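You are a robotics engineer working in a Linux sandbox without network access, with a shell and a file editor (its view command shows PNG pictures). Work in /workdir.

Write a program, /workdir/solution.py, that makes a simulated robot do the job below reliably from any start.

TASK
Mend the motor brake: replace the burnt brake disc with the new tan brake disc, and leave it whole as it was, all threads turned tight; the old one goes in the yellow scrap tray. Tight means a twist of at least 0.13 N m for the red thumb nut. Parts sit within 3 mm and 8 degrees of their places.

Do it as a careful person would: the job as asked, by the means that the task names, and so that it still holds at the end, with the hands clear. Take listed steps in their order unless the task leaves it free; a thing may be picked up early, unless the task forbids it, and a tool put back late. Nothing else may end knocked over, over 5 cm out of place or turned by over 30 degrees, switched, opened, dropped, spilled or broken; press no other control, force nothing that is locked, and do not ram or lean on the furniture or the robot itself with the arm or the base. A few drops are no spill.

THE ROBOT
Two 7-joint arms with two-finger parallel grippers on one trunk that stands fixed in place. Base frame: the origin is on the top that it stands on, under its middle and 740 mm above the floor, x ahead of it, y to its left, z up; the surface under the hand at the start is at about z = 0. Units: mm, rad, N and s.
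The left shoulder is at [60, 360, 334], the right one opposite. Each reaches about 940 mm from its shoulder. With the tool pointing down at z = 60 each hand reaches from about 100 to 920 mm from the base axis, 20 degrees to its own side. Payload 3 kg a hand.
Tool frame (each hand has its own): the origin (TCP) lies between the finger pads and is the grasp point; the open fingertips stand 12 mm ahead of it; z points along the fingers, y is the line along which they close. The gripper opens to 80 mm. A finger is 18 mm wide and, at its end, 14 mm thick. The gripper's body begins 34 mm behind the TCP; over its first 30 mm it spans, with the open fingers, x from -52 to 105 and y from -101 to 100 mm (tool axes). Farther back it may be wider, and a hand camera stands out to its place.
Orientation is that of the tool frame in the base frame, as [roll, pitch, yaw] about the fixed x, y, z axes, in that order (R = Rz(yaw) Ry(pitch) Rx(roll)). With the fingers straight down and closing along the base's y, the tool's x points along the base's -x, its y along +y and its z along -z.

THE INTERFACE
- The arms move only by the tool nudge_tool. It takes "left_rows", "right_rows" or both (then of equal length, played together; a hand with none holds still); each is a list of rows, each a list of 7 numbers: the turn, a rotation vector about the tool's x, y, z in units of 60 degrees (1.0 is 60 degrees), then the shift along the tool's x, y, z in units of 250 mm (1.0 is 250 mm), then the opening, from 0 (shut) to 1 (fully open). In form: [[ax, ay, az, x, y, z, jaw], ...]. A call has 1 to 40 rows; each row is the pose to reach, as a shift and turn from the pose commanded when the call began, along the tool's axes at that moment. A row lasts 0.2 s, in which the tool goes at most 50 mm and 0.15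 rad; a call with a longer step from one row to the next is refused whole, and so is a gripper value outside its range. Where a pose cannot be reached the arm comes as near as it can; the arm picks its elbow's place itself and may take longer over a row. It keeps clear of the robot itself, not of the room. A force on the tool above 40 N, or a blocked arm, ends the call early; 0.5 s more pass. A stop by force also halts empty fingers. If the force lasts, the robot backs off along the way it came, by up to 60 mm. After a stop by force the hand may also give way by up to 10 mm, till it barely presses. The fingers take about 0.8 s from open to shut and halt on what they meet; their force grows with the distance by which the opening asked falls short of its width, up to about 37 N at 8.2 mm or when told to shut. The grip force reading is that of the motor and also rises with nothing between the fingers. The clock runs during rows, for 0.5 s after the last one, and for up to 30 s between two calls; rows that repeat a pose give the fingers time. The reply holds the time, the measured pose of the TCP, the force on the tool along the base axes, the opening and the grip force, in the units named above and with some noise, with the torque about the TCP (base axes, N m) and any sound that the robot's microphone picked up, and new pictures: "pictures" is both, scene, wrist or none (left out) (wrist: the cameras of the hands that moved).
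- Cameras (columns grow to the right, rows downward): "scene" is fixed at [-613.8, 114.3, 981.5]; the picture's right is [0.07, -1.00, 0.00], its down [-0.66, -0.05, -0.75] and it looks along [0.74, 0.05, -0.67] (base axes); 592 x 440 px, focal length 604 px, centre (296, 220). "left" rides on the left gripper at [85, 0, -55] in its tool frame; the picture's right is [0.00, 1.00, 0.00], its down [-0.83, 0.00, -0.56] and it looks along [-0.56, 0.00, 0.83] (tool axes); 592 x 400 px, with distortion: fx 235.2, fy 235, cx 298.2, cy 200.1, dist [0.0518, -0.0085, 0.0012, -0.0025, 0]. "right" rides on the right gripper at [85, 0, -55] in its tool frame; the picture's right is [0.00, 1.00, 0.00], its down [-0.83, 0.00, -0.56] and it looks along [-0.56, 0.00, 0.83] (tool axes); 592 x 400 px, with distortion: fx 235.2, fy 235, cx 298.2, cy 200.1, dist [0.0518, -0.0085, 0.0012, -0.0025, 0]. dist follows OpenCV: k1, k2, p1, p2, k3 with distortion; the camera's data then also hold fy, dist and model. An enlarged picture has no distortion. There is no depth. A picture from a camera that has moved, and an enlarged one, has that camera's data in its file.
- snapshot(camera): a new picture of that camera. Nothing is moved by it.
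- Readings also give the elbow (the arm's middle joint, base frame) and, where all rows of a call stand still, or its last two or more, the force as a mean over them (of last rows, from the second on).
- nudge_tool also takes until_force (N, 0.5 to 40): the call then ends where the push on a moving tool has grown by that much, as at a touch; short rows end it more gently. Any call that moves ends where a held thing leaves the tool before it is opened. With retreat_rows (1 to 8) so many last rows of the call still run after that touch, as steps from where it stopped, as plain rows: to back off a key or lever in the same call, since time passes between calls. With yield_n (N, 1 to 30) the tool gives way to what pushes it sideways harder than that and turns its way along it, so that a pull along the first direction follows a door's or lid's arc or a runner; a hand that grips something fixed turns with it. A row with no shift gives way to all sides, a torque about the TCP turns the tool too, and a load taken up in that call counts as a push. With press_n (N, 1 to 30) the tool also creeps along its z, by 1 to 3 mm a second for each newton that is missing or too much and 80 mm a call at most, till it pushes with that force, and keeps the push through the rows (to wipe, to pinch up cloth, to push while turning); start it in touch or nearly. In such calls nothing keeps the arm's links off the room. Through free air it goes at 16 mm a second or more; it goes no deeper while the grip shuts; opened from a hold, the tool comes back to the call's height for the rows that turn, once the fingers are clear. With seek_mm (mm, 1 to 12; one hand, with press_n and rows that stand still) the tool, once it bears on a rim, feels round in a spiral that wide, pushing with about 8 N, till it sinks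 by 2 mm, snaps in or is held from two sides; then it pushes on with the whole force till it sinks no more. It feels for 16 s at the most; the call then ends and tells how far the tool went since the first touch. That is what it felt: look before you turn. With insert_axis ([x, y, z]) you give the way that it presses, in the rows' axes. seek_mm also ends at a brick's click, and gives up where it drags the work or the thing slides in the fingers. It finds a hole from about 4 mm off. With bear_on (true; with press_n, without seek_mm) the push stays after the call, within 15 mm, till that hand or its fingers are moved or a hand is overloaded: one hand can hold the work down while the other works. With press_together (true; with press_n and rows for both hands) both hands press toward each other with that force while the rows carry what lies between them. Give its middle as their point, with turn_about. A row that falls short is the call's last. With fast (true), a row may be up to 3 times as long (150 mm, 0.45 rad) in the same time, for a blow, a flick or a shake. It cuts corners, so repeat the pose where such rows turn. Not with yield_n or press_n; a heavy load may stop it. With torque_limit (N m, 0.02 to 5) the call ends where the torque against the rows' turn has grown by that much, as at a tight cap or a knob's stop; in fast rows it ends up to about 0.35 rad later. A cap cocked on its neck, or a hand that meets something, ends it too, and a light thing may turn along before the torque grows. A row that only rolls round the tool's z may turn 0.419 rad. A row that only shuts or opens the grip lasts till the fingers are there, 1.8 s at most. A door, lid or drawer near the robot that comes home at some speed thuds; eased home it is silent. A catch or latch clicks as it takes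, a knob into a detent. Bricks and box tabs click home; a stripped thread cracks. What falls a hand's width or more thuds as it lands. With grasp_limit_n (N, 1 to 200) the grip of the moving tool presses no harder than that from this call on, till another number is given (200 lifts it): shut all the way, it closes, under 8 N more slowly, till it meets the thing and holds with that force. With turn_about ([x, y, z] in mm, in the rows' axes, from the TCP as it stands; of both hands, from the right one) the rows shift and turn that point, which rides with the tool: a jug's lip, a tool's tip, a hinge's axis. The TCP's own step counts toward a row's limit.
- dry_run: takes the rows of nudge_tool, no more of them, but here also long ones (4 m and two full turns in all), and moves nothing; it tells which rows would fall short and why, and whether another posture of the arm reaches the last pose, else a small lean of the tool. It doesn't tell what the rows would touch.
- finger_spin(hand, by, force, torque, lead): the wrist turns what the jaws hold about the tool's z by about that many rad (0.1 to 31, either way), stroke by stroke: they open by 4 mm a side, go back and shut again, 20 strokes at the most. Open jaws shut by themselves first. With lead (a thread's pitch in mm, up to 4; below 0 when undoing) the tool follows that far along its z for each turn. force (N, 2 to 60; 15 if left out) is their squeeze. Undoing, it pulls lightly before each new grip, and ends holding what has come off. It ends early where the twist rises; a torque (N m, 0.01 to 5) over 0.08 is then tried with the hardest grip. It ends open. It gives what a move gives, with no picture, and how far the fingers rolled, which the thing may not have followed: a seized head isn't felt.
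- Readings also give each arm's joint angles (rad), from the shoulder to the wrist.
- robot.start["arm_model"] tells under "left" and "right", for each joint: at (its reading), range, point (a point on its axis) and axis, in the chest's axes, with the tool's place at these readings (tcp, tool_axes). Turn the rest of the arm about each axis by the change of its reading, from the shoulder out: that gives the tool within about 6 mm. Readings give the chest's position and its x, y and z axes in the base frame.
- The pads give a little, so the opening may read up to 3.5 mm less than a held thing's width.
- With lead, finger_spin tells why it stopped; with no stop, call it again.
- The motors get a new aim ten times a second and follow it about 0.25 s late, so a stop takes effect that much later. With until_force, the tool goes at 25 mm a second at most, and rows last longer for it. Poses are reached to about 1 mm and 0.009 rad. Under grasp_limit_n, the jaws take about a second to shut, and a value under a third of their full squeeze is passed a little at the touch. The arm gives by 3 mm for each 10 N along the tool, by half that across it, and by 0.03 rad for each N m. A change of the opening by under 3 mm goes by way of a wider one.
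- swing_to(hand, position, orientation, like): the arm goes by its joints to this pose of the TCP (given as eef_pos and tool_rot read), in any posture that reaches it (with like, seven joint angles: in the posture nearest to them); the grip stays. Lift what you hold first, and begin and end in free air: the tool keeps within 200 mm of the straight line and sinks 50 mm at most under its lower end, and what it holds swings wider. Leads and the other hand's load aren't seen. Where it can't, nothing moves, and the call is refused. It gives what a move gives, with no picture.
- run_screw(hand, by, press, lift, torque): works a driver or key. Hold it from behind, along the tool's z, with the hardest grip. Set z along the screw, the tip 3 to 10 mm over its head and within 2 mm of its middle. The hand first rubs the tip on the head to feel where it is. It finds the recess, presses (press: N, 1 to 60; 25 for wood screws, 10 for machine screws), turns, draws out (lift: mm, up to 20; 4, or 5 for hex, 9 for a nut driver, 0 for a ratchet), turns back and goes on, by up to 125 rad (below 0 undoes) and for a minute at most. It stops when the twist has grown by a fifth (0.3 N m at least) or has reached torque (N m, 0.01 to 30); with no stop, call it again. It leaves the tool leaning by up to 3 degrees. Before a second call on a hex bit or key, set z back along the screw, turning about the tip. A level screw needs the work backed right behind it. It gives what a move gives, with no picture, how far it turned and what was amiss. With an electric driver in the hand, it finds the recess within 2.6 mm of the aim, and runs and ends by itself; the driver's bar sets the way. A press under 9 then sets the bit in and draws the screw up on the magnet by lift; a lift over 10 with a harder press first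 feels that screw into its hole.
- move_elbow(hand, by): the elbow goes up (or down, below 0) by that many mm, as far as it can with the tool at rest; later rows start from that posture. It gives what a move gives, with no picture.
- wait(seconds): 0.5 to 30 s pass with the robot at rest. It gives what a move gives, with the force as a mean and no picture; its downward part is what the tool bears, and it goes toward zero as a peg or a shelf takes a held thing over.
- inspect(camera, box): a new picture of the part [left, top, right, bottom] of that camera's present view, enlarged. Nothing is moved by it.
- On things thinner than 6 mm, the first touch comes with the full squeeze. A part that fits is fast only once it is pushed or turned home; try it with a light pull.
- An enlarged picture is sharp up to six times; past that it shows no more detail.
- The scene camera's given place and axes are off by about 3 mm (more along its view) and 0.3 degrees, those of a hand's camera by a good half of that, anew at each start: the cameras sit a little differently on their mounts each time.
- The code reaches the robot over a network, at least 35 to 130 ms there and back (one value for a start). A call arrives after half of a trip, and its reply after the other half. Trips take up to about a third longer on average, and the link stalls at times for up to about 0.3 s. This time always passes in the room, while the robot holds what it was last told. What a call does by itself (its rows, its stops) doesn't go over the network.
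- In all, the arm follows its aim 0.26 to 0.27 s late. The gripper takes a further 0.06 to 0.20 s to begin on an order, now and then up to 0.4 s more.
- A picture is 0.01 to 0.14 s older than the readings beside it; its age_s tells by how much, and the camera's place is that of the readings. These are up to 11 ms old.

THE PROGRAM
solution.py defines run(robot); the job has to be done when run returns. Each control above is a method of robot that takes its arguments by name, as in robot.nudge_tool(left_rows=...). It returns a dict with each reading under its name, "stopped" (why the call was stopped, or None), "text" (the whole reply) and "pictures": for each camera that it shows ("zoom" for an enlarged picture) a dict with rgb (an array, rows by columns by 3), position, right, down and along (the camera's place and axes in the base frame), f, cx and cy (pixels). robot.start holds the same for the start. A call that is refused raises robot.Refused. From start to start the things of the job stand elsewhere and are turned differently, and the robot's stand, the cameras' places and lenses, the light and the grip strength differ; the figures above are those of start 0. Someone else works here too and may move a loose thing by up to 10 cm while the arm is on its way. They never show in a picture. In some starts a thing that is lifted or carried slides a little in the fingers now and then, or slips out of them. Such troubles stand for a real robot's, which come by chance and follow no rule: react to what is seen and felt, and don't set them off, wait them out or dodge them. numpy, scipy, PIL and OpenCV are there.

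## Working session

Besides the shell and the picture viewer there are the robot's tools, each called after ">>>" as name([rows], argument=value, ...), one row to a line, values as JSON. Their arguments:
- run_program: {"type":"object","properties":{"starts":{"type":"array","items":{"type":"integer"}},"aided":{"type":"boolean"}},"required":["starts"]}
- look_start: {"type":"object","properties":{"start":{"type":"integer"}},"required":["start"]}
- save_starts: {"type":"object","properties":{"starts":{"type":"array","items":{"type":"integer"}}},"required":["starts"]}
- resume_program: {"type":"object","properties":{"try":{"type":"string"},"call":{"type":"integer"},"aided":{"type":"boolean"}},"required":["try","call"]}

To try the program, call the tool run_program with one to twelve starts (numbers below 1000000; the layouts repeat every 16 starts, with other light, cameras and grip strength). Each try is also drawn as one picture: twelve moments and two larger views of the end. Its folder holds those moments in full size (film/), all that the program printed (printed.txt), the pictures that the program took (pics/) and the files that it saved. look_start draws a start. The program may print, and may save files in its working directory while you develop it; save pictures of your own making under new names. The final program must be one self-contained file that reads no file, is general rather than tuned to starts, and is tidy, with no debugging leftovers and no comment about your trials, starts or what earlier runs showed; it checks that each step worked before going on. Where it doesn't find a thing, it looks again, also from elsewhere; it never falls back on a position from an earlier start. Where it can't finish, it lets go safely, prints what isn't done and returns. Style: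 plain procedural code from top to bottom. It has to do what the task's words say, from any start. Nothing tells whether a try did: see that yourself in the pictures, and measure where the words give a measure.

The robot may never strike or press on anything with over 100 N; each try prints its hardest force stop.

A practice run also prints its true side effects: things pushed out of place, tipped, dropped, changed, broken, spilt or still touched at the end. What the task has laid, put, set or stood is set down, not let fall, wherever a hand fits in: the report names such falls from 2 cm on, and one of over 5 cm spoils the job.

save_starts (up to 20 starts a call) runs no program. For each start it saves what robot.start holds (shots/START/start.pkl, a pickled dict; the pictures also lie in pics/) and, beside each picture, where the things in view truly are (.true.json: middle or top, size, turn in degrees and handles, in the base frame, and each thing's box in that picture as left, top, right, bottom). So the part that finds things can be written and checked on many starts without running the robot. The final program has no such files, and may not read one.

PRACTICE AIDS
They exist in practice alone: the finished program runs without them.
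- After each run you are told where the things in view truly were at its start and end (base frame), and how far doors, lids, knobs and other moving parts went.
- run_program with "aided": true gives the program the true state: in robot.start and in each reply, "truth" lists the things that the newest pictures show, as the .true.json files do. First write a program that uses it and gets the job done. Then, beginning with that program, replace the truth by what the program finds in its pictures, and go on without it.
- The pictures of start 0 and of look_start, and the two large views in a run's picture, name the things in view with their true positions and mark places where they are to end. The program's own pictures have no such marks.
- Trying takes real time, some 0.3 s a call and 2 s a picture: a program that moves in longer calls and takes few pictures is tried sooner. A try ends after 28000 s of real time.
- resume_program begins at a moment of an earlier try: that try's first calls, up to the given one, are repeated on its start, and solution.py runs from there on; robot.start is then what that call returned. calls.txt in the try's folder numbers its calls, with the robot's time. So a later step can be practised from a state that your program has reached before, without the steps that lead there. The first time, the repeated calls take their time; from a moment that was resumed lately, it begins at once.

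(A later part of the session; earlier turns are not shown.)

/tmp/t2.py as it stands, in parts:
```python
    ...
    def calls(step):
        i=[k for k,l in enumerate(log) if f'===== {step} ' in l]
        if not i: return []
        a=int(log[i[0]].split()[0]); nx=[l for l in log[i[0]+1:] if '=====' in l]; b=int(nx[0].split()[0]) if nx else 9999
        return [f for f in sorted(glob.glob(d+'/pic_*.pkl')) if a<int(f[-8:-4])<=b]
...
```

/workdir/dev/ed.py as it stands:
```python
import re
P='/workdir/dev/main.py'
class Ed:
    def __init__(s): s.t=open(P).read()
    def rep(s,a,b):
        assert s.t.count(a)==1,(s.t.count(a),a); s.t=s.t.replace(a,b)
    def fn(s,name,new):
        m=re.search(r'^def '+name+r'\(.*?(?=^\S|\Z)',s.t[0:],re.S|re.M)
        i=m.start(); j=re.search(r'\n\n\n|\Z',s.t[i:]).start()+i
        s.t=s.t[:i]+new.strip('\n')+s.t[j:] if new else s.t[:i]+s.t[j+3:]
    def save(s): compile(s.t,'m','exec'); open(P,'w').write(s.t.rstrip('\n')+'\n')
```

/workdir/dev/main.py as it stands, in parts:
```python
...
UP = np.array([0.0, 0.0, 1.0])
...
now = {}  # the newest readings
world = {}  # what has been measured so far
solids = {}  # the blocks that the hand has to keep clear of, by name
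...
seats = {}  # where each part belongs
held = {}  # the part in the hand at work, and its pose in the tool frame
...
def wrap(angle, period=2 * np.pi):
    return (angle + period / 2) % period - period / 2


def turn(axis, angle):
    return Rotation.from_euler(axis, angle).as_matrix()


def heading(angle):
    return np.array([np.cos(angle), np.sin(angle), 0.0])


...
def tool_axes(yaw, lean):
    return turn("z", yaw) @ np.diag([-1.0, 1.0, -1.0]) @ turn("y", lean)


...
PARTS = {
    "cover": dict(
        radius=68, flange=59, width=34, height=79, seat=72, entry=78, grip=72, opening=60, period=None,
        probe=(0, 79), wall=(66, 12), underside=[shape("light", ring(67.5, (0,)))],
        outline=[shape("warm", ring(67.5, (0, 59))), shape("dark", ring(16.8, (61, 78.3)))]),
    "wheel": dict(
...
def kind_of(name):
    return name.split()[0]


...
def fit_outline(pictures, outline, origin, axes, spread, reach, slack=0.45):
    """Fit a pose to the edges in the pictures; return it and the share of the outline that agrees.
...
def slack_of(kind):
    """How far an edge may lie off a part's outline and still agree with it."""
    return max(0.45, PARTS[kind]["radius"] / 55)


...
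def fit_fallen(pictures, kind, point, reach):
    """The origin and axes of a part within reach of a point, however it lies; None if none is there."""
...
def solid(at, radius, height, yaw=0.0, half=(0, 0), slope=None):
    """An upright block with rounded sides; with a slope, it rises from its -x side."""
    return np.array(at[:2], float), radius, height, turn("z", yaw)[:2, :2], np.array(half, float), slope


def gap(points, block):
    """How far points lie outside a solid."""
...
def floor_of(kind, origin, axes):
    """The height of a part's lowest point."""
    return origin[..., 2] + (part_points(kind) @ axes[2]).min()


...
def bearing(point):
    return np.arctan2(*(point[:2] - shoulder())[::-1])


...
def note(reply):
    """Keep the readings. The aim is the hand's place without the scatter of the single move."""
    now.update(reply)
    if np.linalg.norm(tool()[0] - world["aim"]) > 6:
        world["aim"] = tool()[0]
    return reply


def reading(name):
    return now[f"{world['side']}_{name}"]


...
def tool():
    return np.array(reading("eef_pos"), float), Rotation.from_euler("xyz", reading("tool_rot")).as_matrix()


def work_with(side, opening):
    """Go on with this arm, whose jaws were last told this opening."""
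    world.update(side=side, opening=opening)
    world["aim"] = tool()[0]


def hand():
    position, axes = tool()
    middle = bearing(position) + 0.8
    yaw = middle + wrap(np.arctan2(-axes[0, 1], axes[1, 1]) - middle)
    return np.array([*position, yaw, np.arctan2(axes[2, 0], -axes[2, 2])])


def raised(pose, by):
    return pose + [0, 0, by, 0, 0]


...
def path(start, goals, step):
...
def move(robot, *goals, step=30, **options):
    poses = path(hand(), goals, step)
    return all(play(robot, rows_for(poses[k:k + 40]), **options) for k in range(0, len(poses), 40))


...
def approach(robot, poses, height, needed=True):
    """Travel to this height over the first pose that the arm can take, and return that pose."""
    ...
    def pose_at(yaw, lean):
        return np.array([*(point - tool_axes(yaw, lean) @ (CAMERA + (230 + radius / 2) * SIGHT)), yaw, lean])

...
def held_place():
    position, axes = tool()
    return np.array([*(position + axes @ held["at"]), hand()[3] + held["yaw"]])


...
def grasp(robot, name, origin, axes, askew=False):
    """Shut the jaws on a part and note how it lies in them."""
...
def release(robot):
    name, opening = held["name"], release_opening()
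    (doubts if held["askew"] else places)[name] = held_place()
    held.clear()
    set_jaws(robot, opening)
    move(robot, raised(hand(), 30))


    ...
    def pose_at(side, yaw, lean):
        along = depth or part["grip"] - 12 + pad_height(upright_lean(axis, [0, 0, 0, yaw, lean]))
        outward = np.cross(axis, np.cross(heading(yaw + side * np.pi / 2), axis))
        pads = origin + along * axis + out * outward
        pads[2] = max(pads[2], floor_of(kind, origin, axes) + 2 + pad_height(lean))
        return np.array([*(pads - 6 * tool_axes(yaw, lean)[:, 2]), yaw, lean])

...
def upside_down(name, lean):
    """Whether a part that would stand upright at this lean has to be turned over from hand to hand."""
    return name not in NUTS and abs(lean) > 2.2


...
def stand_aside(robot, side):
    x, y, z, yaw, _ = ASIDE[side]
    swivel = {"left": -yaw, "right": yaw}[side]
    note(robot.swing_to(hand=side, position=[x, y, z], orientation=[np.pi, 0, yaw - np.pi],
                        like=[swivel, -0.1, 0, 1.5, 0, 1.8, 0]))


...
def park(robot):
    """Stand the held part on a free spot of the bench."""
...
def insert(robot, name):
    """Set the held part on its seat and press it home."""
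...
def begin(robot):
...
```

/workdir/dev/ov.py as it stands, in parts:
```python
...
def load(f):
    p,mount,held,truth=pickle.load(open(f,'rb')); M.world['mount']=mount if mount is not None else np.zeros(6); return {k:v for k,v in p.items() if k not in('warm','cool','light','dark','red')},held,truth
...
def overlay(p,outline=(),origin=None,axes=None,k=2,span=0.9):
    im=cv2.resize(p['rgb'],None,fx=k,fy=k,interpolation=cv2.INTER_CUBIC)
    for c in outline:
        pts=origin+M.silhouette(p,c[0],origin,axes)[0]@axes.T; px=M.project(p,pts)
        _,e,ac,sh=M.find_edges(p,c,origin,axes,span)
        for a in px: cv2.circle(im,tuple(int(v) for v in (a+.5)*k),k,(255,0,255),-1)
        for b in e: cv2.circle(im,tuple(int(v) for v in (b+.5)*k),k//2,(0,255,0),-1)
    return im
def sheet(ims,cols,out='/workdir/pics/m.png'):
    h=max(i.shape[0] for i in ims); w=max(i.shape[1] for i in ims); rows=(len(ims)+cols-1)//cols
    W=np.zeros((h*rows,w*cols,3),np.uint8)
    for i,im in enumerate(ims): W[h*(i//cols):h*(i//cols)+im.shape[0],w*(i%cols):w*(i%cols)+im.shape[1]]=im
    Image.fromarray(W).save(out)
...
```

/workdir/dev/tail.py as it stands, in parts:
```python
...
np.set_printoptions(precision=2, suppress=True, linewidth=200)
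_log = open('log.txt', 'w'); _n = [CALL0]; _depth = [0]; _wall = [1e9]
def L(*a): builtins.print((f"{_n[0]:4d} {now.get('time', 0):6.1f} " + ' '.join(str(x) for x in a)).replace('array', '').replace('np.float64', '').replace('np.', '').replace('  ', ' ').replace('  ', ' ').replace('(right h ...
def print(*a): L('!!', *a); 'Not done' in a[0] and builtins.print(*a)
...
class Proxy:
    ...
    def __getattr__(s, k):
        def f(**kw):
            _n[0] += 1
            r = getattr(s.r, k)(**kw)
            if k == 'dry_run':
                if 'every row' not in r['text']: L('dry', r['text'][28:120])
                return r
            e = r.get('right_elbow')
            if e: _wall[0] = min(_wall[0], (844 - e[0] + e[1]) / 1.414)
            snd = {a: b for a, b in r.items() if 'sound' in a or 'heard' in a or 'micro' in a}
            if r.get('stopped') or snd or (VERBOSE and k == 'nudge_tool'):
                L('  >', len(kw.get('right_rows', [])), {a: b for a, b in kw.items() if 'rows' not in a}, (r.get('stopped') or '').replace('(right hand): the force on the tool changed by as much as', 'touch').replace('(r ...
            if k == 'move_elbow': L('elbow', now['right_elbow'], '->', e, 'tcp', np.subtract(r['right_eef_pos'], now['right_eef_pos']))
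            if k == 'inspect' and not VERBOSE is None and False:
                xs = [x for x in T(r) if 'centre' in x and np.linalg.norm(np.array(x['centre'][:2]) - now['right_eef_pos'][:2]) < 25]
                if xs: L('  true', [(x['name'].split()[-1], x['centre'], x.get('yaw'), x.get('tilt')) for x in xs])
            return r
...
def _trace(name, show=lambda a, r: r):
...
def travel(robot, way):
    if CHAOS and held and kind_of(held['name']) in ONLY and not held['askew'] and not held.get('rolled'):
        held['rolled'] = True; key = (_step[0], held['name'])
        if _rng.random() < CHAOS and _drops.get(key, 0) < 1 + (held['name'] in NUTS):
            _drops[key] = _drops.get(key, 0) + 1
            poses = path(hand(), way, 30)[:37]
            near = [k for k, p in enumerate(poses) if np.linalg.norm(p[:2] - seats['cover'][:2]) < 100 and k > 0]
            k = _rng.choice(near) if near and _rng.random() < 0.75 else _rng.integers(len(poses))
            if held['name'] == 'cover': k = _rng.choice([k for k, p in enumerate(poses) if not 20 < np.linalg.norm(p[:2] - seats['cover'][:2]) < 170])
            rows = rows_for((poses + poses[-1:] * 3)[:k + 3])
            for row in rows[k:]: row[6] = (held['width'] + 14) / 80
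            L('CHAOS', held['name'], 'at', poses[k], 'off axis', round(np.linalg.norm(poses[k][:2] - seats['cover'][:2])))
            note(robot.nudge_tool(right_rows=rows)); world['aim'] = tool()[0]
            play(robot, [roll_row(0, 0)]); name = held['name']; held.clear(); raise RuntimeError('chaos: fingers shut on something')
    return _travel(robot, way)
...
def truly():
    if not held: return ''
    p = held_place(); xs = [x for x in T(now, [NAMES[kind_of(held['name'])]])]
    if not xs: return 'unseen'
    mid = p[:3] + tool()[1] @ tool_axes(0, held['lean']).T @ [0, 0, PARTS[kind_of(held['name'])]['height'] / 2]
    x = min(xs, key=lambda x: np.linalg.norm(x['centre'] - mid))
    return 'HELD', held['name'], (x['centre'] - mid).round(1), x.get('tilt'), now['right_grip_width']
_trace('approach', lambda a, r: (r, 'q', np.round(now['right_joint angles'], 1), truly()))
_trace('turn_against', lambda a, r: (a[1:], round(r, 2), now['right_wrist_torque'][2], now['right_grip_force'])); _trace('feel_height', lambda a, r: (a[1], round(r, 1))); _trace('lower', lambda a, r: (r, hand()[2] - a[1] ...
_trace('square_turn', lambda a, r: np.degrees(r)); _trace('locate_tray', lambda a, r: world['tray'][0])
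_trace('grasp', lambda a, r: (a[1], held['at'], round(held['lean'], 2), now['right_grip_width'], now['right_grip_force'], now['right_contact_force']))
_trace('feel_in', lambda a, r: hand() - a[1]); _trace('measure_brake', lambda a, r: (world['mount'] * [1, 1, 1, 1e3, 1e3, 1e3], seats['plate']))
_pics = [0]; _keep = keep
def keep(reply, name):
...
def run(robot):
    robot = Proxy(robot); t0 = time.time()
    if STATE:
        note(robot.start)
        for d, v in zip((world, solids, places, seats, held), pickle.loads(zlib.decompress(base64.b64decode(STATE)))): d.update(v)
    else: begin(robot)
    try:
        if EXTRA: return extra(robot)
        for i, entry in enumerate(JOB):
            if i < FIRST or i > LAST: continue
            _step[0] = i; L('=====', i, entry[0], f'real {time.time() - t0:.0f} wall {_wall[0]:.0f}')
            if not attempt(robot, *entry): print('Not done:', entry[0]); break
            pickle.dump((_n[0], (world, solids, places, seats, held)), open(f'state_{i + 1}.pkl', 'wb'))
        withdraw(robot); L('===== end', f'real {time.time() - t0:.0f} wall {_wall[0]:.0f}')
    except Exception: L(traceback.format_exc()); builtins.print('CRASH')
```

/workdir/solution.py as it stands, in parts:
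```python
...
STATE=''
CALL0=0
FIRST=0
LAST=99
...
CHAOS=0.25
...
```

```bash
cd /workdir; cat > /tmp/e.py <<'E'
import sys,re; sys.path.insert(0,'/workdir/dev')
from ed import Ed
e=Ed()
e.rep('''ASIDE = {"left": np.array([22, 838, 620, 1.65, 0]), "right": np.array([300, -200, 600, 0.6, 0])}
MEETING = np.array([480, -30, 430])  # where the right hand holds a part out to the left one
''','''MEETING = np.array([400, 100, 430])  # where the right hand holds a part out to the left one
AHEAD, ASIDE = 0.2, 1.65  # the left arm's bearings on its way to help, and at rest
''')
e.fn('above','''
def by_the_foot(pose):
    """Whether the fingers are so low and so near the brake that they may be under its flange."""
    return pose[2] < 50 and np.linalg.norm(pose[:2] - seats["cover"][:2]) < 110


def above(pose, by):
    """The pose from which the hand comes down by this much: plumb, or along its fingers by the brake's foot."""
    axis = tool_axes(*pose[3:])[:, 2] if by_the_foot(pose) else UP
    return pose + [*(by * axis / axis[2]), 0, 0]
''')
e.rep('''    out = [above(start, 60)] if start[2] < 50 else []
    start = (out or [start])[0]
''','''    out = [above(start, 60)] * by_the_foot(start)
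    start = out[0] if out else start
'''.replace('[above(start, 60)] * by_the_foot(start)','[above(start, 60)] if by_the_foot(start) else []'))
e.fn('stand_aside','')
e.rep('''def ways_to(goal):''','''def swing(robot, side, yaw):
    """Swing an arm to this bearing, with its elbow on top and its hand high and upright."""
    position = world["shoulders"][side] + 480 * heading(yaw)[:2]
    note(robot.swing_to(hand=side, position=[*position, 620], orientation=[np.pi, 0, yaw - np.pi],
                        like=[yaw if side == "right" else -yaw, -0.1, 0, 1.5, 0, 1.8, 0]))


def draw_back(robot, side):
    """Open a hand a little, draw it back along its fingers and lift it high."""
    axes = Rotation.from_euler("xyz", now[f"{side}_tool_rot"]).as_matrix()
    back, up = np.array([0, 0, -120]), axes[2] * max(600 - now[f"{side}_eef_pos"][2], 0)
    shifts = [0 * back] * 5 + [*np.linspace(0, back, 9), *np.linspace(back, back + up * (axes[2, 2] > -0.5), 16)]
    opening = min(now[f"{side}_grip_width"] + 10, 80) / 80
    note(robot.nudge_tool(**{f"{side}_rows": [[0, 0, 0, *shift / 250, opening] for shift in shifts]}))


def ways_to(goal):''')
e.fn('draw_back','''
def draw_back(robot, side):
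    """Open a hand a little, draw it back along its fingers and lift it high."""
    axes = Rotation.from_euler("xyz", now[f"{side}_tool_rot"]).as_matrix()
    back = np.array([0, 0, -120.0])
    high = back + axes[2] * max(580 - now[f"{side}_eef_pos"][2] - axes[2] @ back, 0)
    shifts = [0 * back] * 5 + [*np.linspace(0 * back, back, 9), *np.linspace(back, high, 16)]
    opening = min(now[f"{side}_grip_width"] + 10, 80) / 80
    note(robot.nudge_tool(**{f"{side}_rows": [[0, 0, 0, *shift / 250, opening] for shift in shifts]}))
''')
e.fn('turn_over','''
def turn_over(robot):
    """Hold a part out by its underside, and have the left hand take its hub and stand it on the bench."""
    name, part = held["name"], PARTS[kind_of(held["name"])]
    approach(robot, [np.array([*MEETING, np.pi / 2, wrap(held["lean"] - np.pi) - np.pi / 2])], 0)
    swing(robot, "left", AHEAD)
    origin, axes, offered = held_place()[:3], turn("x", -np.pi / 2), dict(held)
    near, pose = (np.array([*(origin + (part["grip"] + by) * axes[:, 2]), -np.pi / 2, -np.pi / 2]) for by in (60, 2))
    held.clear()
    work_with("left", part["opening"] + 12)
    try:
        approach(robot, [near], 0)
        move(robot, pose, step=4, until_force=4)
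        grasp(robot, name, origin, axes)
        offered.clear()
        draw_back(robot, "right")
        park(robot)
    finally:
        put_down(robot)
        draw_back(robot, "left")
        work_with("right", 0 if offered else 80)
        held.update(offered)
        swing(robot, "left", AHEAD)
        swing(robot, "left", ASIDE)
    swing(robot, "right", 0.6)
''')
e.rep('    stand_aside(robot, "left")\n','    swing(robot, "left", ASIDE)\n')
e.rep('''    if held:
        move(robot, raised(hand(), -hand()[2]), step=3, until_force=4)
        release(robot)
    if world''','''    put_down(robot)
    if world''')
e.rep('''def descend(robot''','''def put_down(robot):
    """Lower what is still held, if anything, onto whatever lies under it."""
    if held:
        move(robot, raised(hand(), -hand()[2]), step=3, until_force=4)
        release(robot)


def descend(robot''')
e.rep('''    lean = np.clip(held["lean"], -0.5, 0.8)
    plans = [([lean], abs(held["lean"] - lean) > 0.6)]
''','''    level = wrap(held["lean"] - np.pi * upside_down(name, held["lean"]))
    lean = np.clip(level, -0.5, 0.8)
    plans = [([lean], abs(level - lean) > 0.6)]
''')
e.rep('''    left, right = (np.add(robot.start["arm_model"][side]["point"][0], now["chest position"])[:2] for side in ASIDE)
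    world["shoulders"] = dict(left=left, right=right)
''','''    left, right = (np.add(robot.start["arm_model"][side]["point"][0], now["chest position"])[:2]
                   for side in ("left", "right"))
    world["shoulders"] = dict(left=left, right=right)
''')
e.t=e.t.replace('for swing in np.arange(-1.75, 3.4, np.pi / 36)','for off in np.arange(-1.75, 3.4, np.pi / 36)').replace('pose_at(facing + swing, lean)','pose_at(facing + off, lean)')
e.t=e.t.replace('for lean, swing in ((0.4','for lean, off in ((0.4').replace('bearing(point) + swing, 15','bearing(point) + off, 15')
e.t=e.t.replace('for swing, aside, height in','for off, aside, height in').replace('bearing(centre) + swing','bearing(centre) + off').replace('for swing in (1.4, 0.6, -0.2)','for off in (1.4, 0.6, -0.2)').replace('bearing(seat) + swing','bearing(seat) + off')
e.save()
E
python3 /tmp/e.py; grep -n 'swing' dev/main.py; cat dev/exams.py
```

```text
621:def swing(robot, side, yaw):
624:    note(robot.swing_to(hand=side, position=[*position, 620], orientation=[np.pi, 0, yaw - np.pi],
930:    swing(robot, "left", AHEAD)
947:        swing(robot, "left", AHEAD)
948:        swing(robot, "left", ASIDE)
949:    swing(robot, "right", 0.6)
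1239:    swing(robot, "left", ASIDE)
"""re-run fit_fallen on saved examinations: exams.py [kind] [show] files..."""
import sys,glob,time; sys.path.insert(0,'/workdir/dev')
from ov import *
from multiprocessing import Pool
def one(f):
    pics,kind,point,reach,places,mount,truth,old=pickle.load(open(f,'rb'))
    M.world['mount']=mount; M.places.clear(); M.places.update(places)
    M.seats['cover']=pickle.load(open(f.rsplit('/',1)[0]+'/state_2.pkl','rb'))[1][3]['cover']
    if len(pics)<2: return None
    r=M.fit_fallen(pics,kind,point,reach)
    others=[p[:3]+[0,0,M.PARTS[kind]['height']/2] for n,p in places.items() if M.kind_of(n)==kind]
    tr=[x for x in truth if np.abs(x['centre']-point).max()<reach+10 and all(np.linalg.norm(x['centre']-o)>8 for o in others)]
    got=r and ((r[0]+r[1][:,2]*M.PARTS[kind]['height']/2).round(1),round(np.degrees(np.arccos(np.clip(r[1][2,2],-1,1)))))
    if not tr: ok=r is None
    else: ok=r is not None and any(np.linalg.norm(got[0]-x['centre'])<(15 if kind=='plate' else 5) and abs(got[1]-x['tilt'])<12 for x in tr)
    return ok,f[5:],kind,got,[(x['centre'],x['tilt']) for x in tr],getattr(M,'DBG',None)
if __name__=='__main__':
    kinds=[a for a in sys.argv[1:] if a in M.PARTS]; files=[a for a in sys.argv[1:] if a.endswith('.pkl')] or sorted(glob.glob('runs/03*/exam_*.pkl'))
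    if kinds: files=[f for f in files if pickle.load(open(f,'rb'))[1] in kinds]
    with Pool(2) as p: rs=[r for r in p.map(one,files) if r]
    for r in rs:
        if not r[0] or 'all' in sys.argv: print(*r)
    print(sum(r[0] for r in rs),'of',len(rs))
```

```bash
cd /workdir; time python3 dev/exams.py cover plate 2>&1 | cut -c1-220; python3 dev/exams.py all runs/034_start33/exam_0079.pkl runs/032_start2/exam_0*.pkl | cut -c1-200 | head
```

```text
False 031_start0/exam_0045.pkl cover (array([294.8, 188.6,  39. ]), 178) [] None
False 031_start0/exam_0089.pkl cover (array([295.5, 189. ,  37.4]), 178) [] None
False 031_start0/exam_0122.pkl cover (array([295.8, 189. ,  37.4]), 178) [] None
False 031_start0/exam_0167.pkl cover (array([296.9, 186.3,  41.6]), 173) [] None
False 031_start0/exam_0201.pkl cover (array([294.9, 183.9,  42. ]), 169) [] None
False 031_start0/exam_0244.pkl cover (array([295.3, 188.9,  38. ]), 178) [] None
False 031_start0/exam_0277.pkl cover (array([295. , 188.7,  38.5]), 178) [] None
False 031_start0/exam_0321.pkl cover (array([295.6, 188.7,  37.8]), 178) [] None
False 031_start10/exam_0189.pkl cover (array([343.8, 217.2,  44.5]), 174) [([346.0, 219.0, 40.0], 180)] None
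False 031_start10/exam_0340.pkl cover (array([343.9, 217. ,  44.2]), 174) [([346.0, 219.0, 40.0], 180)] None
False 031_start10/exam_0398.pkl cover (array([343.7, 217.2,  44.1]), 174) [([346.0, 219.0, 40.0], 180)] None
False 031_start5/exam_0100.pkl cover (array([224.6,  88.6,  39.6]), 171) [] None
False 031_start5/exam_0146.pkl cover (array([225. ,  89.3,  38.4]), 174) [] None
False 031_start5/exam_0203.pkl cover (array([224.8,  88.4,  39.3]), 171) [] None
False 031_start5/exam_0249.pkl cover (array([224.2,  88.3,  39.8]), 171) [] None
False 031_start5/exam_0306.pkl cover (array([224.2,  88.3,  39.7]), 171) [] None
False 031_start5/exam_0352.pkl cover (array([224.2,  88.4,  40. ]), 171) [] None
False 031_start5/exam_0409.pkl cover (array([224.4,  88.4,  39.4]), 171) [] None
False 032_start14/exam_0097.pkl cover (array([224. , 117.9,  39.4]), 177) [] None
False 034_start33/exam_0101.pkl cover (array([223.1, 116.4,  39.6]), 174) [] None
False 034_start33/exam_0202.pkl cover (array([222.8, 117.1,  38. ]), 176) [] None
111 of 132
True 034_start33/exam_0079.pkl cover (array([366.2, -70.1,  41.7]), 180) [([366.0, -72.0, 40.0], 180)] None
True 032_start2/exam_0045.pkl cover (array([285.1, 184.5, 113.9]), 4) [([284.0, 184.0, 114.0], 5)] None
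True 032_start2/exam_0071.pkl cover (array([ 403.3, -117.6,   38.4]), 0) [([403.0, -119.0, 40.0], 0)] None
True 032_start2/exam_0119.pkl wheel None [] None
True 032_start2/exam_0145.pkl wheel (array([386.7, 193.5,  14.2]), 15) [([387.0, 195.0, 14.0], 16)] None
True 032_start2/exam_0170.pkl wheel (array([328.7,  51.7,   8.7]), 1) [([328.0, 53.0, 9.0], 0)] None
True 032_start2/exam_0269.pkl nut (array([341.5, 215.9,  85.5]), 4) [([341.0, 217.0, 85.0], 0)] None
True 032_start2/exam_0292.pkl nut (array([431.3, 177. ,   7.5]), 3) [([431.0, 178.0, 7.0], 0)] None
True 032_start2/exam_0388.pkl plate (array([353.4, 255.5,  10.8]), 178) [([357.0, 245.0, 9.0], 180)] None
True 032_start2/exam_0418.pkl plate (array([353.2, 255.6,  10.8]), 178) [([357.0, 245.0, 9.0], 180)] None
real	2m44.028s
user	5m21.225s
sys	0m0.619s
```

```bash
cd /workdir; cat > /tmp/e.py <<'E'
import sys,re; sys.path.insert(0,'/workdir/dev')
from ed import Ed
e=Ed()
e.rep('''        middles = origins + part["height"] / 2 * axes[:, 2]
        return np.max([-floor_of(kind, origins, axes), -gap(origins, solid(seats["cover"], 55, 66))]''','''        middles, body = origins + part["height"] / 2 * axes[:, 2], solid(seats["cover"], 55, 66)
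        return np.max([-floor_of(kind, origins, axes), -gap(origins, body), -gap(middles, body)]''')
e.save()
E
python3 /tmp/e.py; cat > /tmp/t.py <<'E'
import sys; sys.path.insert(0,'/workdir/dev')
from ov import *
ims=[]
for f in ['runs/031_start10/exam_0189.pkl','runs/032_start2/exam_0388.pkl']:
    pics,kind,point,reach,places,mount,truth,old=pickle.load(open(f,'rb'))
    M.world['mount']=mount; M.places.clear(); M.places.update(places)
    M.seats['cover']=pickle.load(open(f.rsplit('/',1)[0]+'/state_2.pkl','rb'))[1][3]['cover']
    o,a=M.fit_fallen(pics,kind,point,reach); print(o,a[:,2],truth,mount)
    P=M.PARTS[kind]
    ims+=[cv2.resize(overlay(p,P['outline'][:1]+P.get('underside',[]),o,a,span=2.4),None,fx=.5,fy=.5,interpolation=cv2.INTER_AREA) for p in pics]
sheet(ims,3)
E
python3 /tmp/t.py
```

```text
[347.92 217.87  83.74] [-0.1  -0.02 -0.99] [{'name': 'brake cover', 'centre': [346.0, 219.0, 40.0], 'size': [135.0, 135.0, 79.0], 'yaw': -22.0, 'tilt': 180, 'foot_top_z': [0.0, 79.0]}] [0. 0. 0. 0. 0. 0.]
[353.63 255.38  19.26] [-0.03  0.01 -1.  ] [{'name': 'pressure plate', 'centre': [357.0, 245.0, 9.0], 'size': [103.0, 91.0, 17.0], 'yaw': 19.0, 'tilt': 180, 'foot_top_z': [0.0, 17.0]}] [ 1.4  -2.31 -1.79 -0.   -0.    0.  ]
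```

View /workdir/pics/m.png

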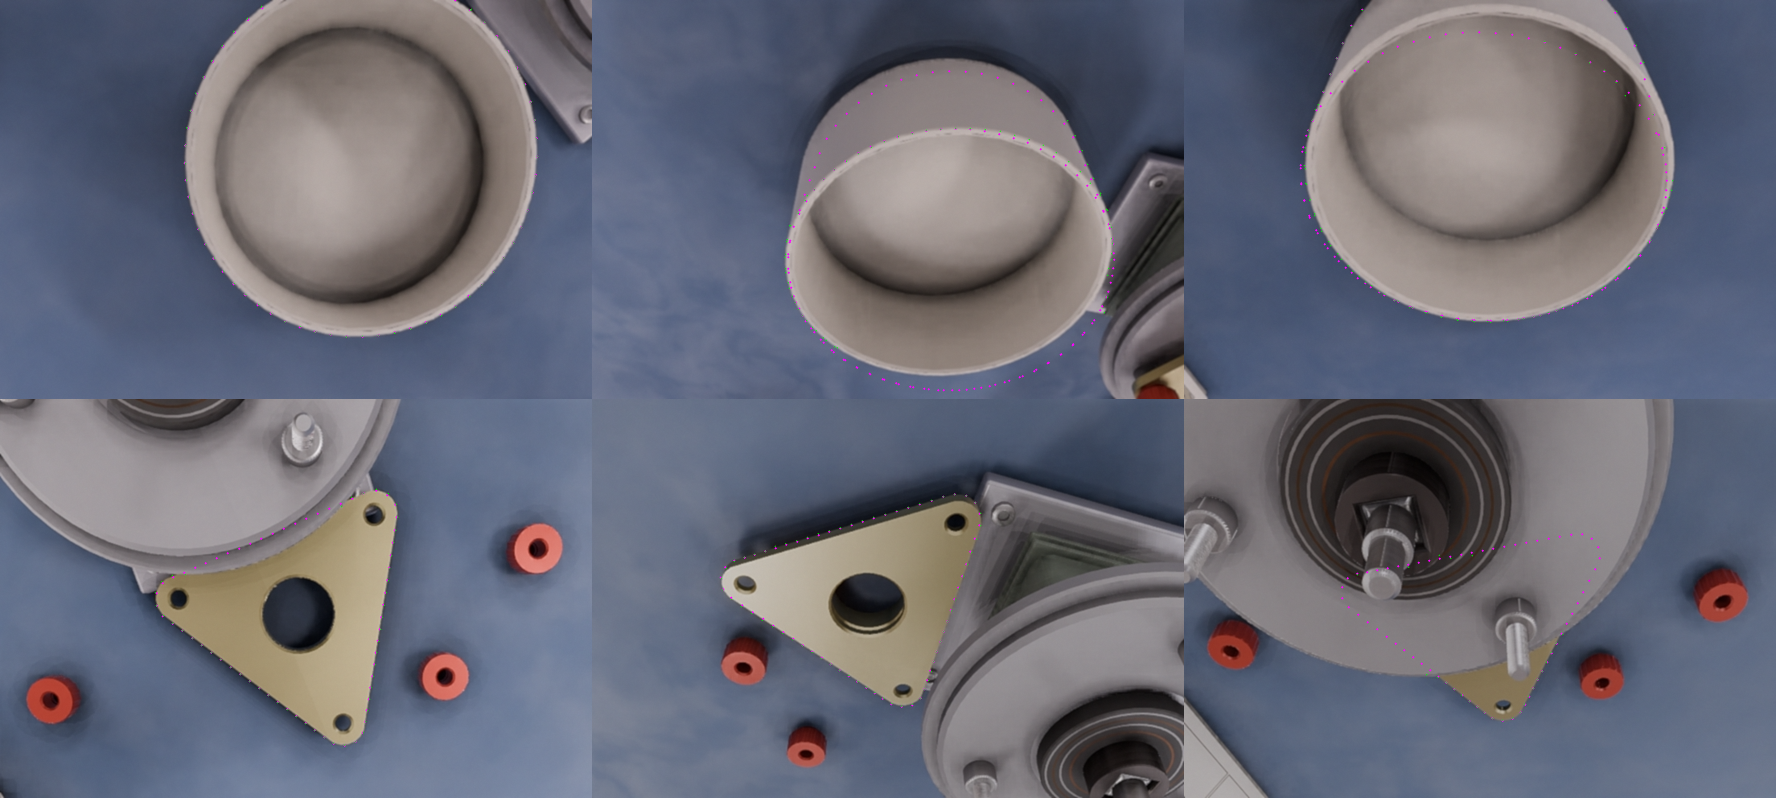

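```bash
cd /workdir; cat > /tmp/e.py <<'E'
import sys,re; sys.path.insert(0,'/workdir/dev')
from ed import Ed
e=Ed()
e.rep('''            spread = [4, 4, 4, 0.2, 0.2, 0.2 * (kind == "plate")]
            origin, axes, share = fit_outline(pictures, outline, *pose, spread, 4, slack_of(kind))''','''            span = max(4, part["radius"] / 6)
            spread = [span, span, span, 0.2, 0.2, 0.2 * (kind == "plate")]
            origin, axes, share = fit_outline(pictures, outline, *pose, spread, span, slack_of(kind))''')
e.save()
E
python3 /tmp/e.py; time python3 dev/exams.py all cover plate 2>&1 | grep -v "None \[\]" | sed 's/array//; s/ None$//; s/\.0\([],]\)/\1/g; s/  */ /g' | awk '{k=$2; sub(/\/.*/,"",k); c[k $3 $NF]++; if(c[k $3 $NF]<=2 || $1=="False") print}' | cut -c1-150
```

```text
False 031_start1/exam_0046.pkl cover (([218.1, 113. , 92.3]), 175) [([215, 115, 114], 4)]
True 031_start1/exam_0070.pkl cover (([ 413.9, -128.9, 37.3]), 0) [([411, -129, 40], 0)]
True 031_start10/exam_0085.pkl cover (([346.5, 218.9, 38.8]), 178) [([346, 219, 40], 180)]
True 031_start10/exam_0132.pkl cover (([343.8, 217.5, 44.1]), 174) [([346, 219, 40], 180)]
True 031_start3/exam_0040.pkl cover (([372.8, 244.6, 39.2]), 0) [([373, 244, 40], 0)]
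True 031_start5/exam_0086.pkl cover (([416.2, 54.4, 41.2]), 178) [([415, 54, 40], 180)]
True 031_start5/exam_0132.pkl cover (([416.5, 54.7, 40.9]), 178) [([415, 54, 40], 180)]
True 031_start7/exam_0083.pkl cover (([410.5, 13.1, 39.1]), 178) [([409, 15, 40], 180)]
True 031_start7/exam_0175.pkl cover (([410.6, 13.4, 38.3]), 178) [([409, 15, 40], 180)]
True 032_start0/exam_0278.pkl plate (([307.9, 242.9, 87.5]), 13) [([316, 234, 89], 14)]
True 032_start0/exam_0330.pkl plate (([351.8, 358.9, 8.9]), 1) [([355, 347, 9], 0)]
True 032_start11/exam_0042.pkl cover (([222.3, 116. , 110.3]), 1) [([223, 117, 113], 0)]
True 032_start11/exam_0065.pkl cover (([492.2, 243.7, 37.9]), 0) [([492, 243, 40], 0)]
True 032_start11/exam_0349.pkl plate (([250.6, 259.8, 11.6]), 180) [([256, 272, 9], 180)]
True 032_start11/exam_0384.pkl plate (([250.6, 260. , 11.4]), 179) [([256, 272, 9], 180)]
False 032_start13/exam_0045.pkl cover None [([370, 0, 40], 0)]
True 032_start13/exam_0238.pkl plate (([286.6, 186.2, 112.7]), 1) [([296, 178, 114], 0)]
True 032_start13/exam_0263.pkl plate (([483.5, 185.9, 8.5]), 0) [([495, 179, 9], 0)]
True 032_start13/exam_0776.pkl plate (([543.3, 193.2, 10.9]), 180) [([548, 205, 9], 180)]
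True 032_start13/exam_0795.pkl plate (([543.6, 193.2, 10.9]), 179) [([548, 205, 9], 180)]
True 032_start2/exam_0045.pkl cover (([285.1, 184.6, 114. ]), 5) [([284, 184, 114], 5)]
True 032_start2/exam_0071.pkl cover (([ 403.2, -117.5, 38.3]), 0) [([403, -119, 40], 0)]
True 032_start2/exam_0388.pkl plate (([353.4, 255.5, 10.8]), 178) [([357, 245, 9], 180)]
True 032_start2/exam_0418.pkl plate (([353.2, 255.6, 10.8]), 178) [([357, 245, 9], 180)]
True 032_start3/exam_0042.pkl cover (([222.4, 117.2, 112.5]), 0) [([223, 117, 113], 0)]
True 032_start3/exam_0067.pkl cover (([420.1, 288.3, 39.5]), 0) [([421, 288, 40], 0)]
True 032_start5/exam_0044.pkl cover (([416.9, 60.3, 44.2]), 4) [([416, 60, 44], 4)]
True 032_start5/exam_0082.pkl cover (([416.8, 60.3, 44.3]), 4) [([416, 60, 44], 4)]
False 032_start7/exam_0040.pkl cover None [([495, -57, 40], 0)]
True 032_start7/exam_0289.pkl plate (([431.2, 195.6, 11.2]), 179) [([427, 184, 9], 180)]
True 032_start7/exam_0310.pkl plate (([431.1, 195.6, 11.1]), 179) [([427, 184, 9], 180)]
True 033_start36/exam_0374.pkl plate (([474.9, 133.8, 8.5]), 0) [([486, 127, 9], 0)]
True 033_start37/exam_0319.pkl plate (([340.9, 240.1, 9.1]), 0) [([353, 238, 9], 0)]
True 033_start39/exam_0281.pkl plate (([484.7, 187.1, 8.5]), 2) [([487, 175, 9], 0)]
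True 033_start41/exam_0293.pkl plate (([316. , 20.8, 8.5]), 1) [([325, 11, 9], 0)]
True 033_start41/exam_0309.pkl plate (([316. , 20.6, 9.1]), 0) [([325, 11, 9], 0)]
True 033_start42/exam_0282.pkl plate (([441.7, 106. , 8.9]), 1) [([453, 109, 9], 0)]
True 033_start47/exam_0231.pkl plate (([222.3, 115.7, 93.6]), 2) [([231, 108, 95], 0)]
True 033_start47/exam_0287.pkl plate (([339.9, 258.9, 8.4]), 1) [([350, 252, 9], 0)]
True 034_start33/exam_0079.pkl cover (([366.2, -70.2, 41.7]), 180) [([366, -72, 40], 180)]
True 034_start33/exam_0130.pkl cover (([366.1, -70. , 41.8]), 180) [([366, -72, 40], 180)]
129 of 132
real	2m45.073s
user	5m24.687s
sys	0m0.581s
```

```bash
cd /workdir; cat > /tmp/e.py <<'E'
import sys,re; sys.path.insert(0,'/workdir/dev')
from ed import Ed
e=Ed()
e.rep('''        middles, body = origins + part["height"] / 2 * axes[:, 2], solid(seats["cover"], 55, 66)
        return np.max([-floor_of(kind, origins, axes), -gap(origins, body), -gap(middles, body)]
                      + [18 - np.linalg.norm(middles - other, axis=-1) for other in others], axis=0)''','''        spine = np.array([origins + share * part["height"] * axes[:, 2] for share in (0, 0.5, 1)])
        return np.max([-floor_of(kind, origins, axes), *-gap(spine, solid(seats["cover"], 55, 66))]
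                      + [18 - np.linalg.norm(spine[1] - other, axis=-1) for other in others], axis=0)''')
e.save()
E
python3 /tmp/e.py; python3 dev/exams.py all runs/031_start1/exam_0046.pkl runs/031_start0/exam_0045.pkl | cut -c1-150
cat > dev/build.py <<'E'
"""build.py [clean] [at=RUN_startN:call[:lost name],...] [steps=n] [last=k] [first=k] [v] [extra=file] [chaos=p] [only=..]"""
import sys,pickle,zlib,base64,glob,numpy as np
a=dict((x.split('=')+[1])[:2] for x in sys.argv[1:])
s=open('/workdir/dev/main.py').read()
if 'clean' not in a:
    states={}
    for item in filter(None,a.get('at','').split(',')):
        run,call,*lost=item.split(':'); d=f'/workdir/runs/{run}'
        sts=sorted((pickle.load(open(f,'rb'))+(int(f.split('state_')[1][:-4]),) for f in glob.glob(d+'/state_*.pkl')),key=lambda x:x[2])
        if call.startswith('s'): c,st,first=[x for x in sts if x[2]==int(call[1:])][0]; call=c
        else: call=int(call); c,st,first=[x for x in sts if x[0]<=call][-1]
        for k in('room','edge'): st[0][k]=st[0][k].round().astype(np.int16)
        st[0]['lens']={k:v for k,v in st[0]['lens'].items() if k not in('warm','cool','light','dark','red')}; st[0]['lens']['rgb']=np.zeros_like(st[0]['lens']['rgb'])
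        for n in lost: st[2].pop(n.replace('_',' '),None)
        t=float([l.split()[1] for l in open(d+'/calls.txt') if l.split()[0]==str(call)][0])
        states[t]=(call,first,base64.b64encode(zlib.compress(pickle.dumps(st,protocol=4),9)).decode()); print('resume',run,'at call',call,'step',first,'time',t)
    s+=f"\n\nSTATES={states!r}\nFIRST={a.get('first',0)}\nSTEPS={a.get('steps',99)}\nLAST={a.get('last',99)}\nVERBOSE={'v' in a}\nCHAOS={a.get('chaos',0)}\nONLY={a.get('only','cover,wheel,nut,plate,disc,burnt')!r}\nEXTRA={'extra' in a}\n"+open('/workdir/dev/tail.py').read()
    if 'extra' in a: s+=open(a['extra']).read()
open('/workdir/solution.py','w').write(s); compile(s,'s','exec'); print(len(s))
E
python3 - <<'E'
p='/workdir/dev/tail.py'; t=open(p).read()
t=t.replace("_n = [CALL0]","_n = [0]")
t=t.replace('''    if STATE:
        note(robot.start)
        for d, v in zip((world, solids, places, seats, held), pickle.loads(zlib.decompress(base64.b64decode(STATE)))): d.update(v)
    else: begin(robot)
''','''    first, last = FIRST, LAST
    if STATES and robot.start['time'] > 0:
        _n[0], first, STATE = STATES[min(STATES, key=lambda t: abs(t - robot.start['time']))]; last = min(LAST, first + STEPS - 1)
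        for d, v in zip((world, solids, places, seats, held), pickle.loads(zlib.decompress(base64.b64decode(STATE)))): d.update(v)
        if 'side' not in world:
            world.update(side='right', berth=14, shoulders=dict(left=world['left shoulder'], right=world['shoulder'])); world.setdefault('failed', []); world.setdefault('occupied', [])
            solids['robot'][2] = solid(world['left shoulder'], 85, 400)
        note(robot.start); world['aim'] = tool()[0]
    else: begin(robot)
''')
t=t.replace("if i < FIRST or i > LAST: continue","if i < first or i > last: continue")
t=t.replace("L('  >', len(kw.get('right_rows', []))","sd = 'left' if 'left_rows' in kw else 'right'\n                L('  >', sd[0], len(kw.get(sd + '_rows', []))").replace("r['right_eef_pos'], 'F', r['right_contact_force'], 'T', r['right_wrist_torque'][2]","r[sd + '_eef_pos'], 'F', r[sd + '_contact_force'], 'T', r[sd + '_wrist_torque'][2]").replace("'w', r['right_grip_width'])","'w', r[sd + '_grip_width'])")
t=t.replace("np.round(now['right_joint angles'], 1)","np.round(reading('joint angles'), 1)").replace("x.get('tilt'), now['right_grip_width']","x.get('tilt'), reading('grip_width')").replace("round(held['lean'], 2), now['right_grip_width'], now['right_grip_force'], now['right_contact_force']","round(held['lean'], 2), reading('grip_width'), reading('grip_force'), reading('contact_force')")
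t=t.replace("_pics = [0]","_trace('swing', lambda a, r: (a[1:], now[a[1] + '_eef_pos'], now['stopped'])); _trace('draw_back', lambda a, r: (a[1:], now[a[1] + '_eef_pos'], now['stopped']))\n_pics = [0]")
t=t.replace("if CHAOS and held and","if CHAOS and world['side'] == 'right' and held and")
open(p,'w').write(t)
E
python3 dev/build.py at=034_start33:30:cover,032_start14:24:cover,032_start7:274:plate,031_start10:26:cover steps=1
```

```text
True 031_start1/exam_0046.pkl cover (array([217.1, 113.9, 110.2]), 4) [([215.0, 115.0, 114.0], 4)] None
True 031_start0/exam_0045.pkl cover None [] None
2 of 2
resume 034_start33 at call 30 step 2 time 36.1
resume 032_start14 at call 24 step 2 time 31.6
resume 032_start7 at call 274 step 8 time 528.2
resume 031_start10 at call 26 step 2 time 31.7
271690
```

>>> resume_program(try="034_start33", call=30, aided=true)

```text
start 33: the program ran to its end; ended at 245 s after 154 calls; force stops 0; side effects: wing nut was pushed out of place; picture: runs/035_start33/film.png
truly, at the start (base frame, mm): tan brake disc middle [112.0, 230.0, 10.0], turned -65.0 degrees; brake cover middle [223.0, 117.0, 112.0], turned -135.0 degrees; brk scrap top [131.0, -74.0, 4.0], turned -135.0 degrees; leaflet middle [653.0, 84.0, 133.0], turned -142.0 degrees; wing nut middle [285.0, -87.0, 10.0], turned -147.0 degrees
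truly, at the end (base frame, mm): tan brake disc middle [112.0, 230.0, 10.0], turned -65.0 degrees; pressure plate middle [231.0, 108.0, 94.0], turned -135.0 degrees; red thumb nut middle [257.0, 82.0, 98.0], turned -135.0 degrees; red thumb nut middle [235.0, 164.0, 98.0], turned -135.0 degrees; red thumb nut middle [175.0, 104.0, 98.0], turned -135.0 degrees; code wheel middle [223.0, 117.0, 117.0], turned -135.0 degrees; brake cover middle [344.0, -94.0, 40.0], turned -85.0 degrees; brk scrap top [131.0, -74.0, 4.0], turned -135.0 degrees; wing nut middle [240.0, -96.0, 10.0], turned 32.0 degrees; yellow scrap tray middle [131.0, -74.0, 15.0], turned -135.0 degrees; leaflet middle [653.0, 84.0, 133.0], turned -142.0 degrees
Not done: take off the cover
```

```bash
cd /workdir; cut -c1-230 runs/035_start33/log.txt | sed -E 's/row [0-9, ]+\(/(/' | head -70
```

```text
 30 36.1 ===== 2 take off the cover real 0 wall 1000000000
 34 40.0 approach (([389.42, -11.41, 232.03, 1.23, 0.4 ]), 'q', ([ 0.7, 0.1, 0.2, 2.1, -0.2, 1.3, -0.3]), '')
 38 43.2 approach (([ 381.75, -125.72, 230.37, 1.75, -0.2 ]), 'q', ([ 0.7, -0.3, -0.1, 2.7, 0.2, 0.7, -1.3]), '')
 43 48.1 approach (([310.75, -81.29, 230.37, 0.27, -0.2 ]), 'q', ([ 0.4, -0.5, 0.5, 2.9, 0.2, 0.6, 0.4]), '')
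 44 48.1 EXAM cover [370. -65. 40.] 25 3 -> (([366.5, -69.9, 41.6]), 179) true [([366.0, -72.0, 40.0], 180)] 2s
 47 54.7 approach (([ 384.64, -133.12, 75.71, 0.28, 0. ]), 'q', ([ 0.2, -0.1, 0.4, 2.7, 0.1, 0.4, 0.3]), '')
 49 59.7 grasp ('cover', ([-0. , 66.22, -6.12]), (-3.14), 2.5, 40.9, [0.0, 0.1, 0.4])
 53 63.0 > r 5 {} stopped in row 5 the arm was blocked (forearm on something o [398.0, 61.3, 370.8] F [-0.2, -0.2, -1.8] T 0.01 [] w 2.6
 54 66.2 elbow [233.6, -434.4, 599.5] -> [235.3, -437.5, 597.9] tcp [ 0. -0.1 0. ]
 55 68.7 !! take off the cover: the hand met something on its way
 60 75.0 approach (([ 454.63, -177.67, 72.88, 0.7 , 0. ]), 'q', ([ 0.8, 0.1, -0.4, 2.6, 0.1, 0.4, -0.4]), ('HELD', 'cover', ([-1.8, -2.3, -1.7]), 180, 2.5))
 62 76.8 > r 15 {'until_force': 3} stopped in row 6 touch was asked; the commanded pose now lie [454.1, -176.2, 74.7] F [-0.6, 0.0, 0.9] T -0.01 [] w 2.6
 62 78.7 lower (True_, (1.8193716605006358))
 70 88.5 approach (([396.41, -71.1 , 232.03, 1.84, 0.4 ]), 'q', ([ 1. , -0.1, -0.2, 2.4, -0.4, 1.1, -0.8]), '')
 74 91.8 approach (([ 422.28, -186.73, 230.37, 1.75, -0.2 ]), 'q', ([ 1. , -0.4, -0.6, 2.7, -0. , 0.7, -1.3]), '')
 79 97.1 approach (([ 349.54, -131.37, 230.37, 0.09, -0.2 ]), 'q', ([ 0.6, -0.5, 0.2, 2.9, -0.1, 0.6, 0.7]), '')
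 80 97.1 EXAM cover [ 411. -126. 40.] 25 3 -> (([ 409.6, -125.2, 41. ]), 179) true [([410.0, -127.0, 40.0], 180)] 2s
 83 103.1 approach (([ 415.67, -191.04, 74.3 , 0.1 , 0. ]), 'q', ([ 0.5, -0. , -0. , 2.7, -0. , 0.4, 0.3]), '')
 85 108.0 grasp ('cover', ([ 0.78, 66.3 , -7.08]), (-3.14), 3.4, 41.2, [0.2, 0.2, 0.5])
 91 114.8 elbow [101.0, -466.1, 640.4] -> [88.6, -414.8, 655.2] tcp [-0.4 -0.1 -0.2]
 92 117.2 > r 5 {} stopped in row 5 the arm was blocked (forearm on something o [404.2, 68.2, 417.4] F [-0.3, -0.2, -1.4] T 0.0 [] w 3.3
 93 119.1 elbow [240.9, -444.9, 589.8] -> [243.6, -442.7, 594.2] tcp [-0.2 0.1 -0.3]
 94 120.0 > r 5 {} stopped in row 2 the arm was blocked (forearm on something o [399.2, 69.9, 417.8] F [-0.2, 0.1, -1.5] T -0.01 [] w 3.5
 94 121.0 !! take off the cover: the hand met something on its way
 96 121.0 > r 5 {} stopped in row 2 the arm was blocked (forearm on something o [390.4, 78.7, 415.4] F [0.2, 0.9, -0.1] T -0.04 [] w 3.5
 97 123.1 elbow [238.2, -436.6, 597.1] -> [238.2, -436.6, 597.1] tcp [ 0.1 -0.1 0. ]
 98 124.0 > r 1 {} stopped in row 1 the arm was blocked (forearm on something o [392.6, 75.5, 415.7] F [0.2, 0.2, -0.9] T -0.02 [] w 3.5
 98 125.7 !! take off the cover: the hand met something on its way
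 101 127.7 elbow [109.1, -489.3, 630.2] -> [72.9, -454.9, 644.4] tcp [-0.1 0.3 -0.4]
 105 136.7 approach (([ 429.89, -190.84, 71.91, 0.26, 0.01]), 'q', ([ 0.1, 0.1, 0.3, 2.7, -0.1, 0.4, 0.2]), ('HELD', 'cover', ([ 0.2, -1.1, -1.3]), 179, 3.6))
 107 138.5 > r 15 {'until_force': 3} stopped in row 7 touch was asked; the commanded pose now lie [429.9, -190.5, 74.1] F [0.2, 0.6, -1.2] T -0.01 [] w 3.6
 107 140.4 lower (True_, (2.186008386647373))
 117 153.1 approach (([392.59, -73.46, 232.03, 1.92, 0.4 ]), 'q', ([ 0.4, -0.1, 0.4, 2.4, -0.4, 1. , -0.9]), '')
 122 158.0 approach (([ 422.83, -187.67, 230.37, 1.75, -0.2 ]), 'q', ([ 0.4, -0.3, -0. , 2.7, 0.3, 0.7, -1.6]), '')
 128 163.2 elbow [-100.4, -337.1, 616.7] -> [-71.0, -379.1, 633.1] tcp [ 0. 0.2 -0.3]
 129 165.9 approach (([ 350.26, -132.1 , 230.37, 0.09, -0.2 ]), 'q', ([ 0.3, -0.5, 0.4, 2.9, 0.2, 0.6, 0.5]), '')
 130 165.9 EXAM cover [ 412. -127. 40.] 25 3 -> (([ 412.6, -126.1, 41.2]), 178) true [([413.0, -128.0, 40.0], 180)] 2s
 133 171.9 approach (([ 417.56, -191.75, 75.1 , 0.09, 0. ]), 'q', ([ 0.1, -0.1, 0.3, 2.7, 0. , 0.4, 0.3]), '')
 135 176.9 grasp ('cover', ([ 0.94, 66.1 , -6.46]), (-3.1), 2.8, 40.9, [-0.6, -0.2, -0.6])
 141 183.6 > r 5 {} stopped in row 5 the arm was blocked (forearm on something o [398.1, 43.7, 420.8] F [-0.3, -0.3, -1.2] T -0.02 [] w 2.8
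 142 186.4 elbow [198.7, -489.3, 600.8] -> [141.9, -419.4, 644.8] tcp [0. 0. 0.]
 143 190.5 !! take off the cover: the hand met something on its way
 146 192.4 elbow [82.3, -547.5, 602.8] -> [4.8, -472.2, 634.9] tcp [ 0.3 0.3 -0.4]
 150 199.5 approach (([ 429.79, -190.67, 72.51, 0.26, 0.04]), 'q', ([ 0.8, 0.1, -0.4, 2.7, 0.1, 0.4, 0.1]), ('HELD', 'cover', ([-0.5, -0.7, -2.3]), 177, 2.8))
 152 201.3 > r 14 {'until_force': 3} stopped in row 5 touch was asked; the commanded pose now lie [428.3, -188.6, 74.2] F [0.8, -0.5, -1.8] T 0.02 [] w 2.8
 152 202.8 lower (True_, (1.6940688951005285))
 162 215.5 approach (([395.43, -70.39, 232.03, 1.84, 0.4 ]), 'q', ([ 1.1, -0.1, -0.3, 2.4, -0.4, 1.1, -0.8]), '')
 167 219.0 elbow [42.9, -494.1, 629.3] -> [12.3, -441.9, 645.8] tcp [0.1 0.3 0.5]
 168 221.9 approach (([ 421.62, -185.95, 230.37, 1.75, -0.2 ]), 'q', ([ 0.8, -0.3, -0.4, 2.7, 0.1, 0.7, -1.4]), '')
 175 229.4 approach (([ 348.73, -130.79, 230.37, 0.09, -0.2 ]), 'q', ([ 0.4, -0.5, 0.4, 2.9, 0.1, 0.6, 0.5]), '')
 176 229.4 EXAM cover [ 410. -125. 40.] 25 3 -> (([ 408.4, -123.4, 40.3]), 179) true [([409.0, -126.0, 40.0], 180)] 2s
 180 237.2 approach (([ 414.91, -189.28, 73.35, 0.1 , 0. ]), 'q', ([ 0.2, -0. , 0.2, 2.7, 0. , 0.4, 0.3]), '')
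 182 242.1 !! take off the cover: the fingers did not close on the cover
 184 245.4 !! Not done: take off the cover
 184 245.4 ===== end real 299 wall 110
```

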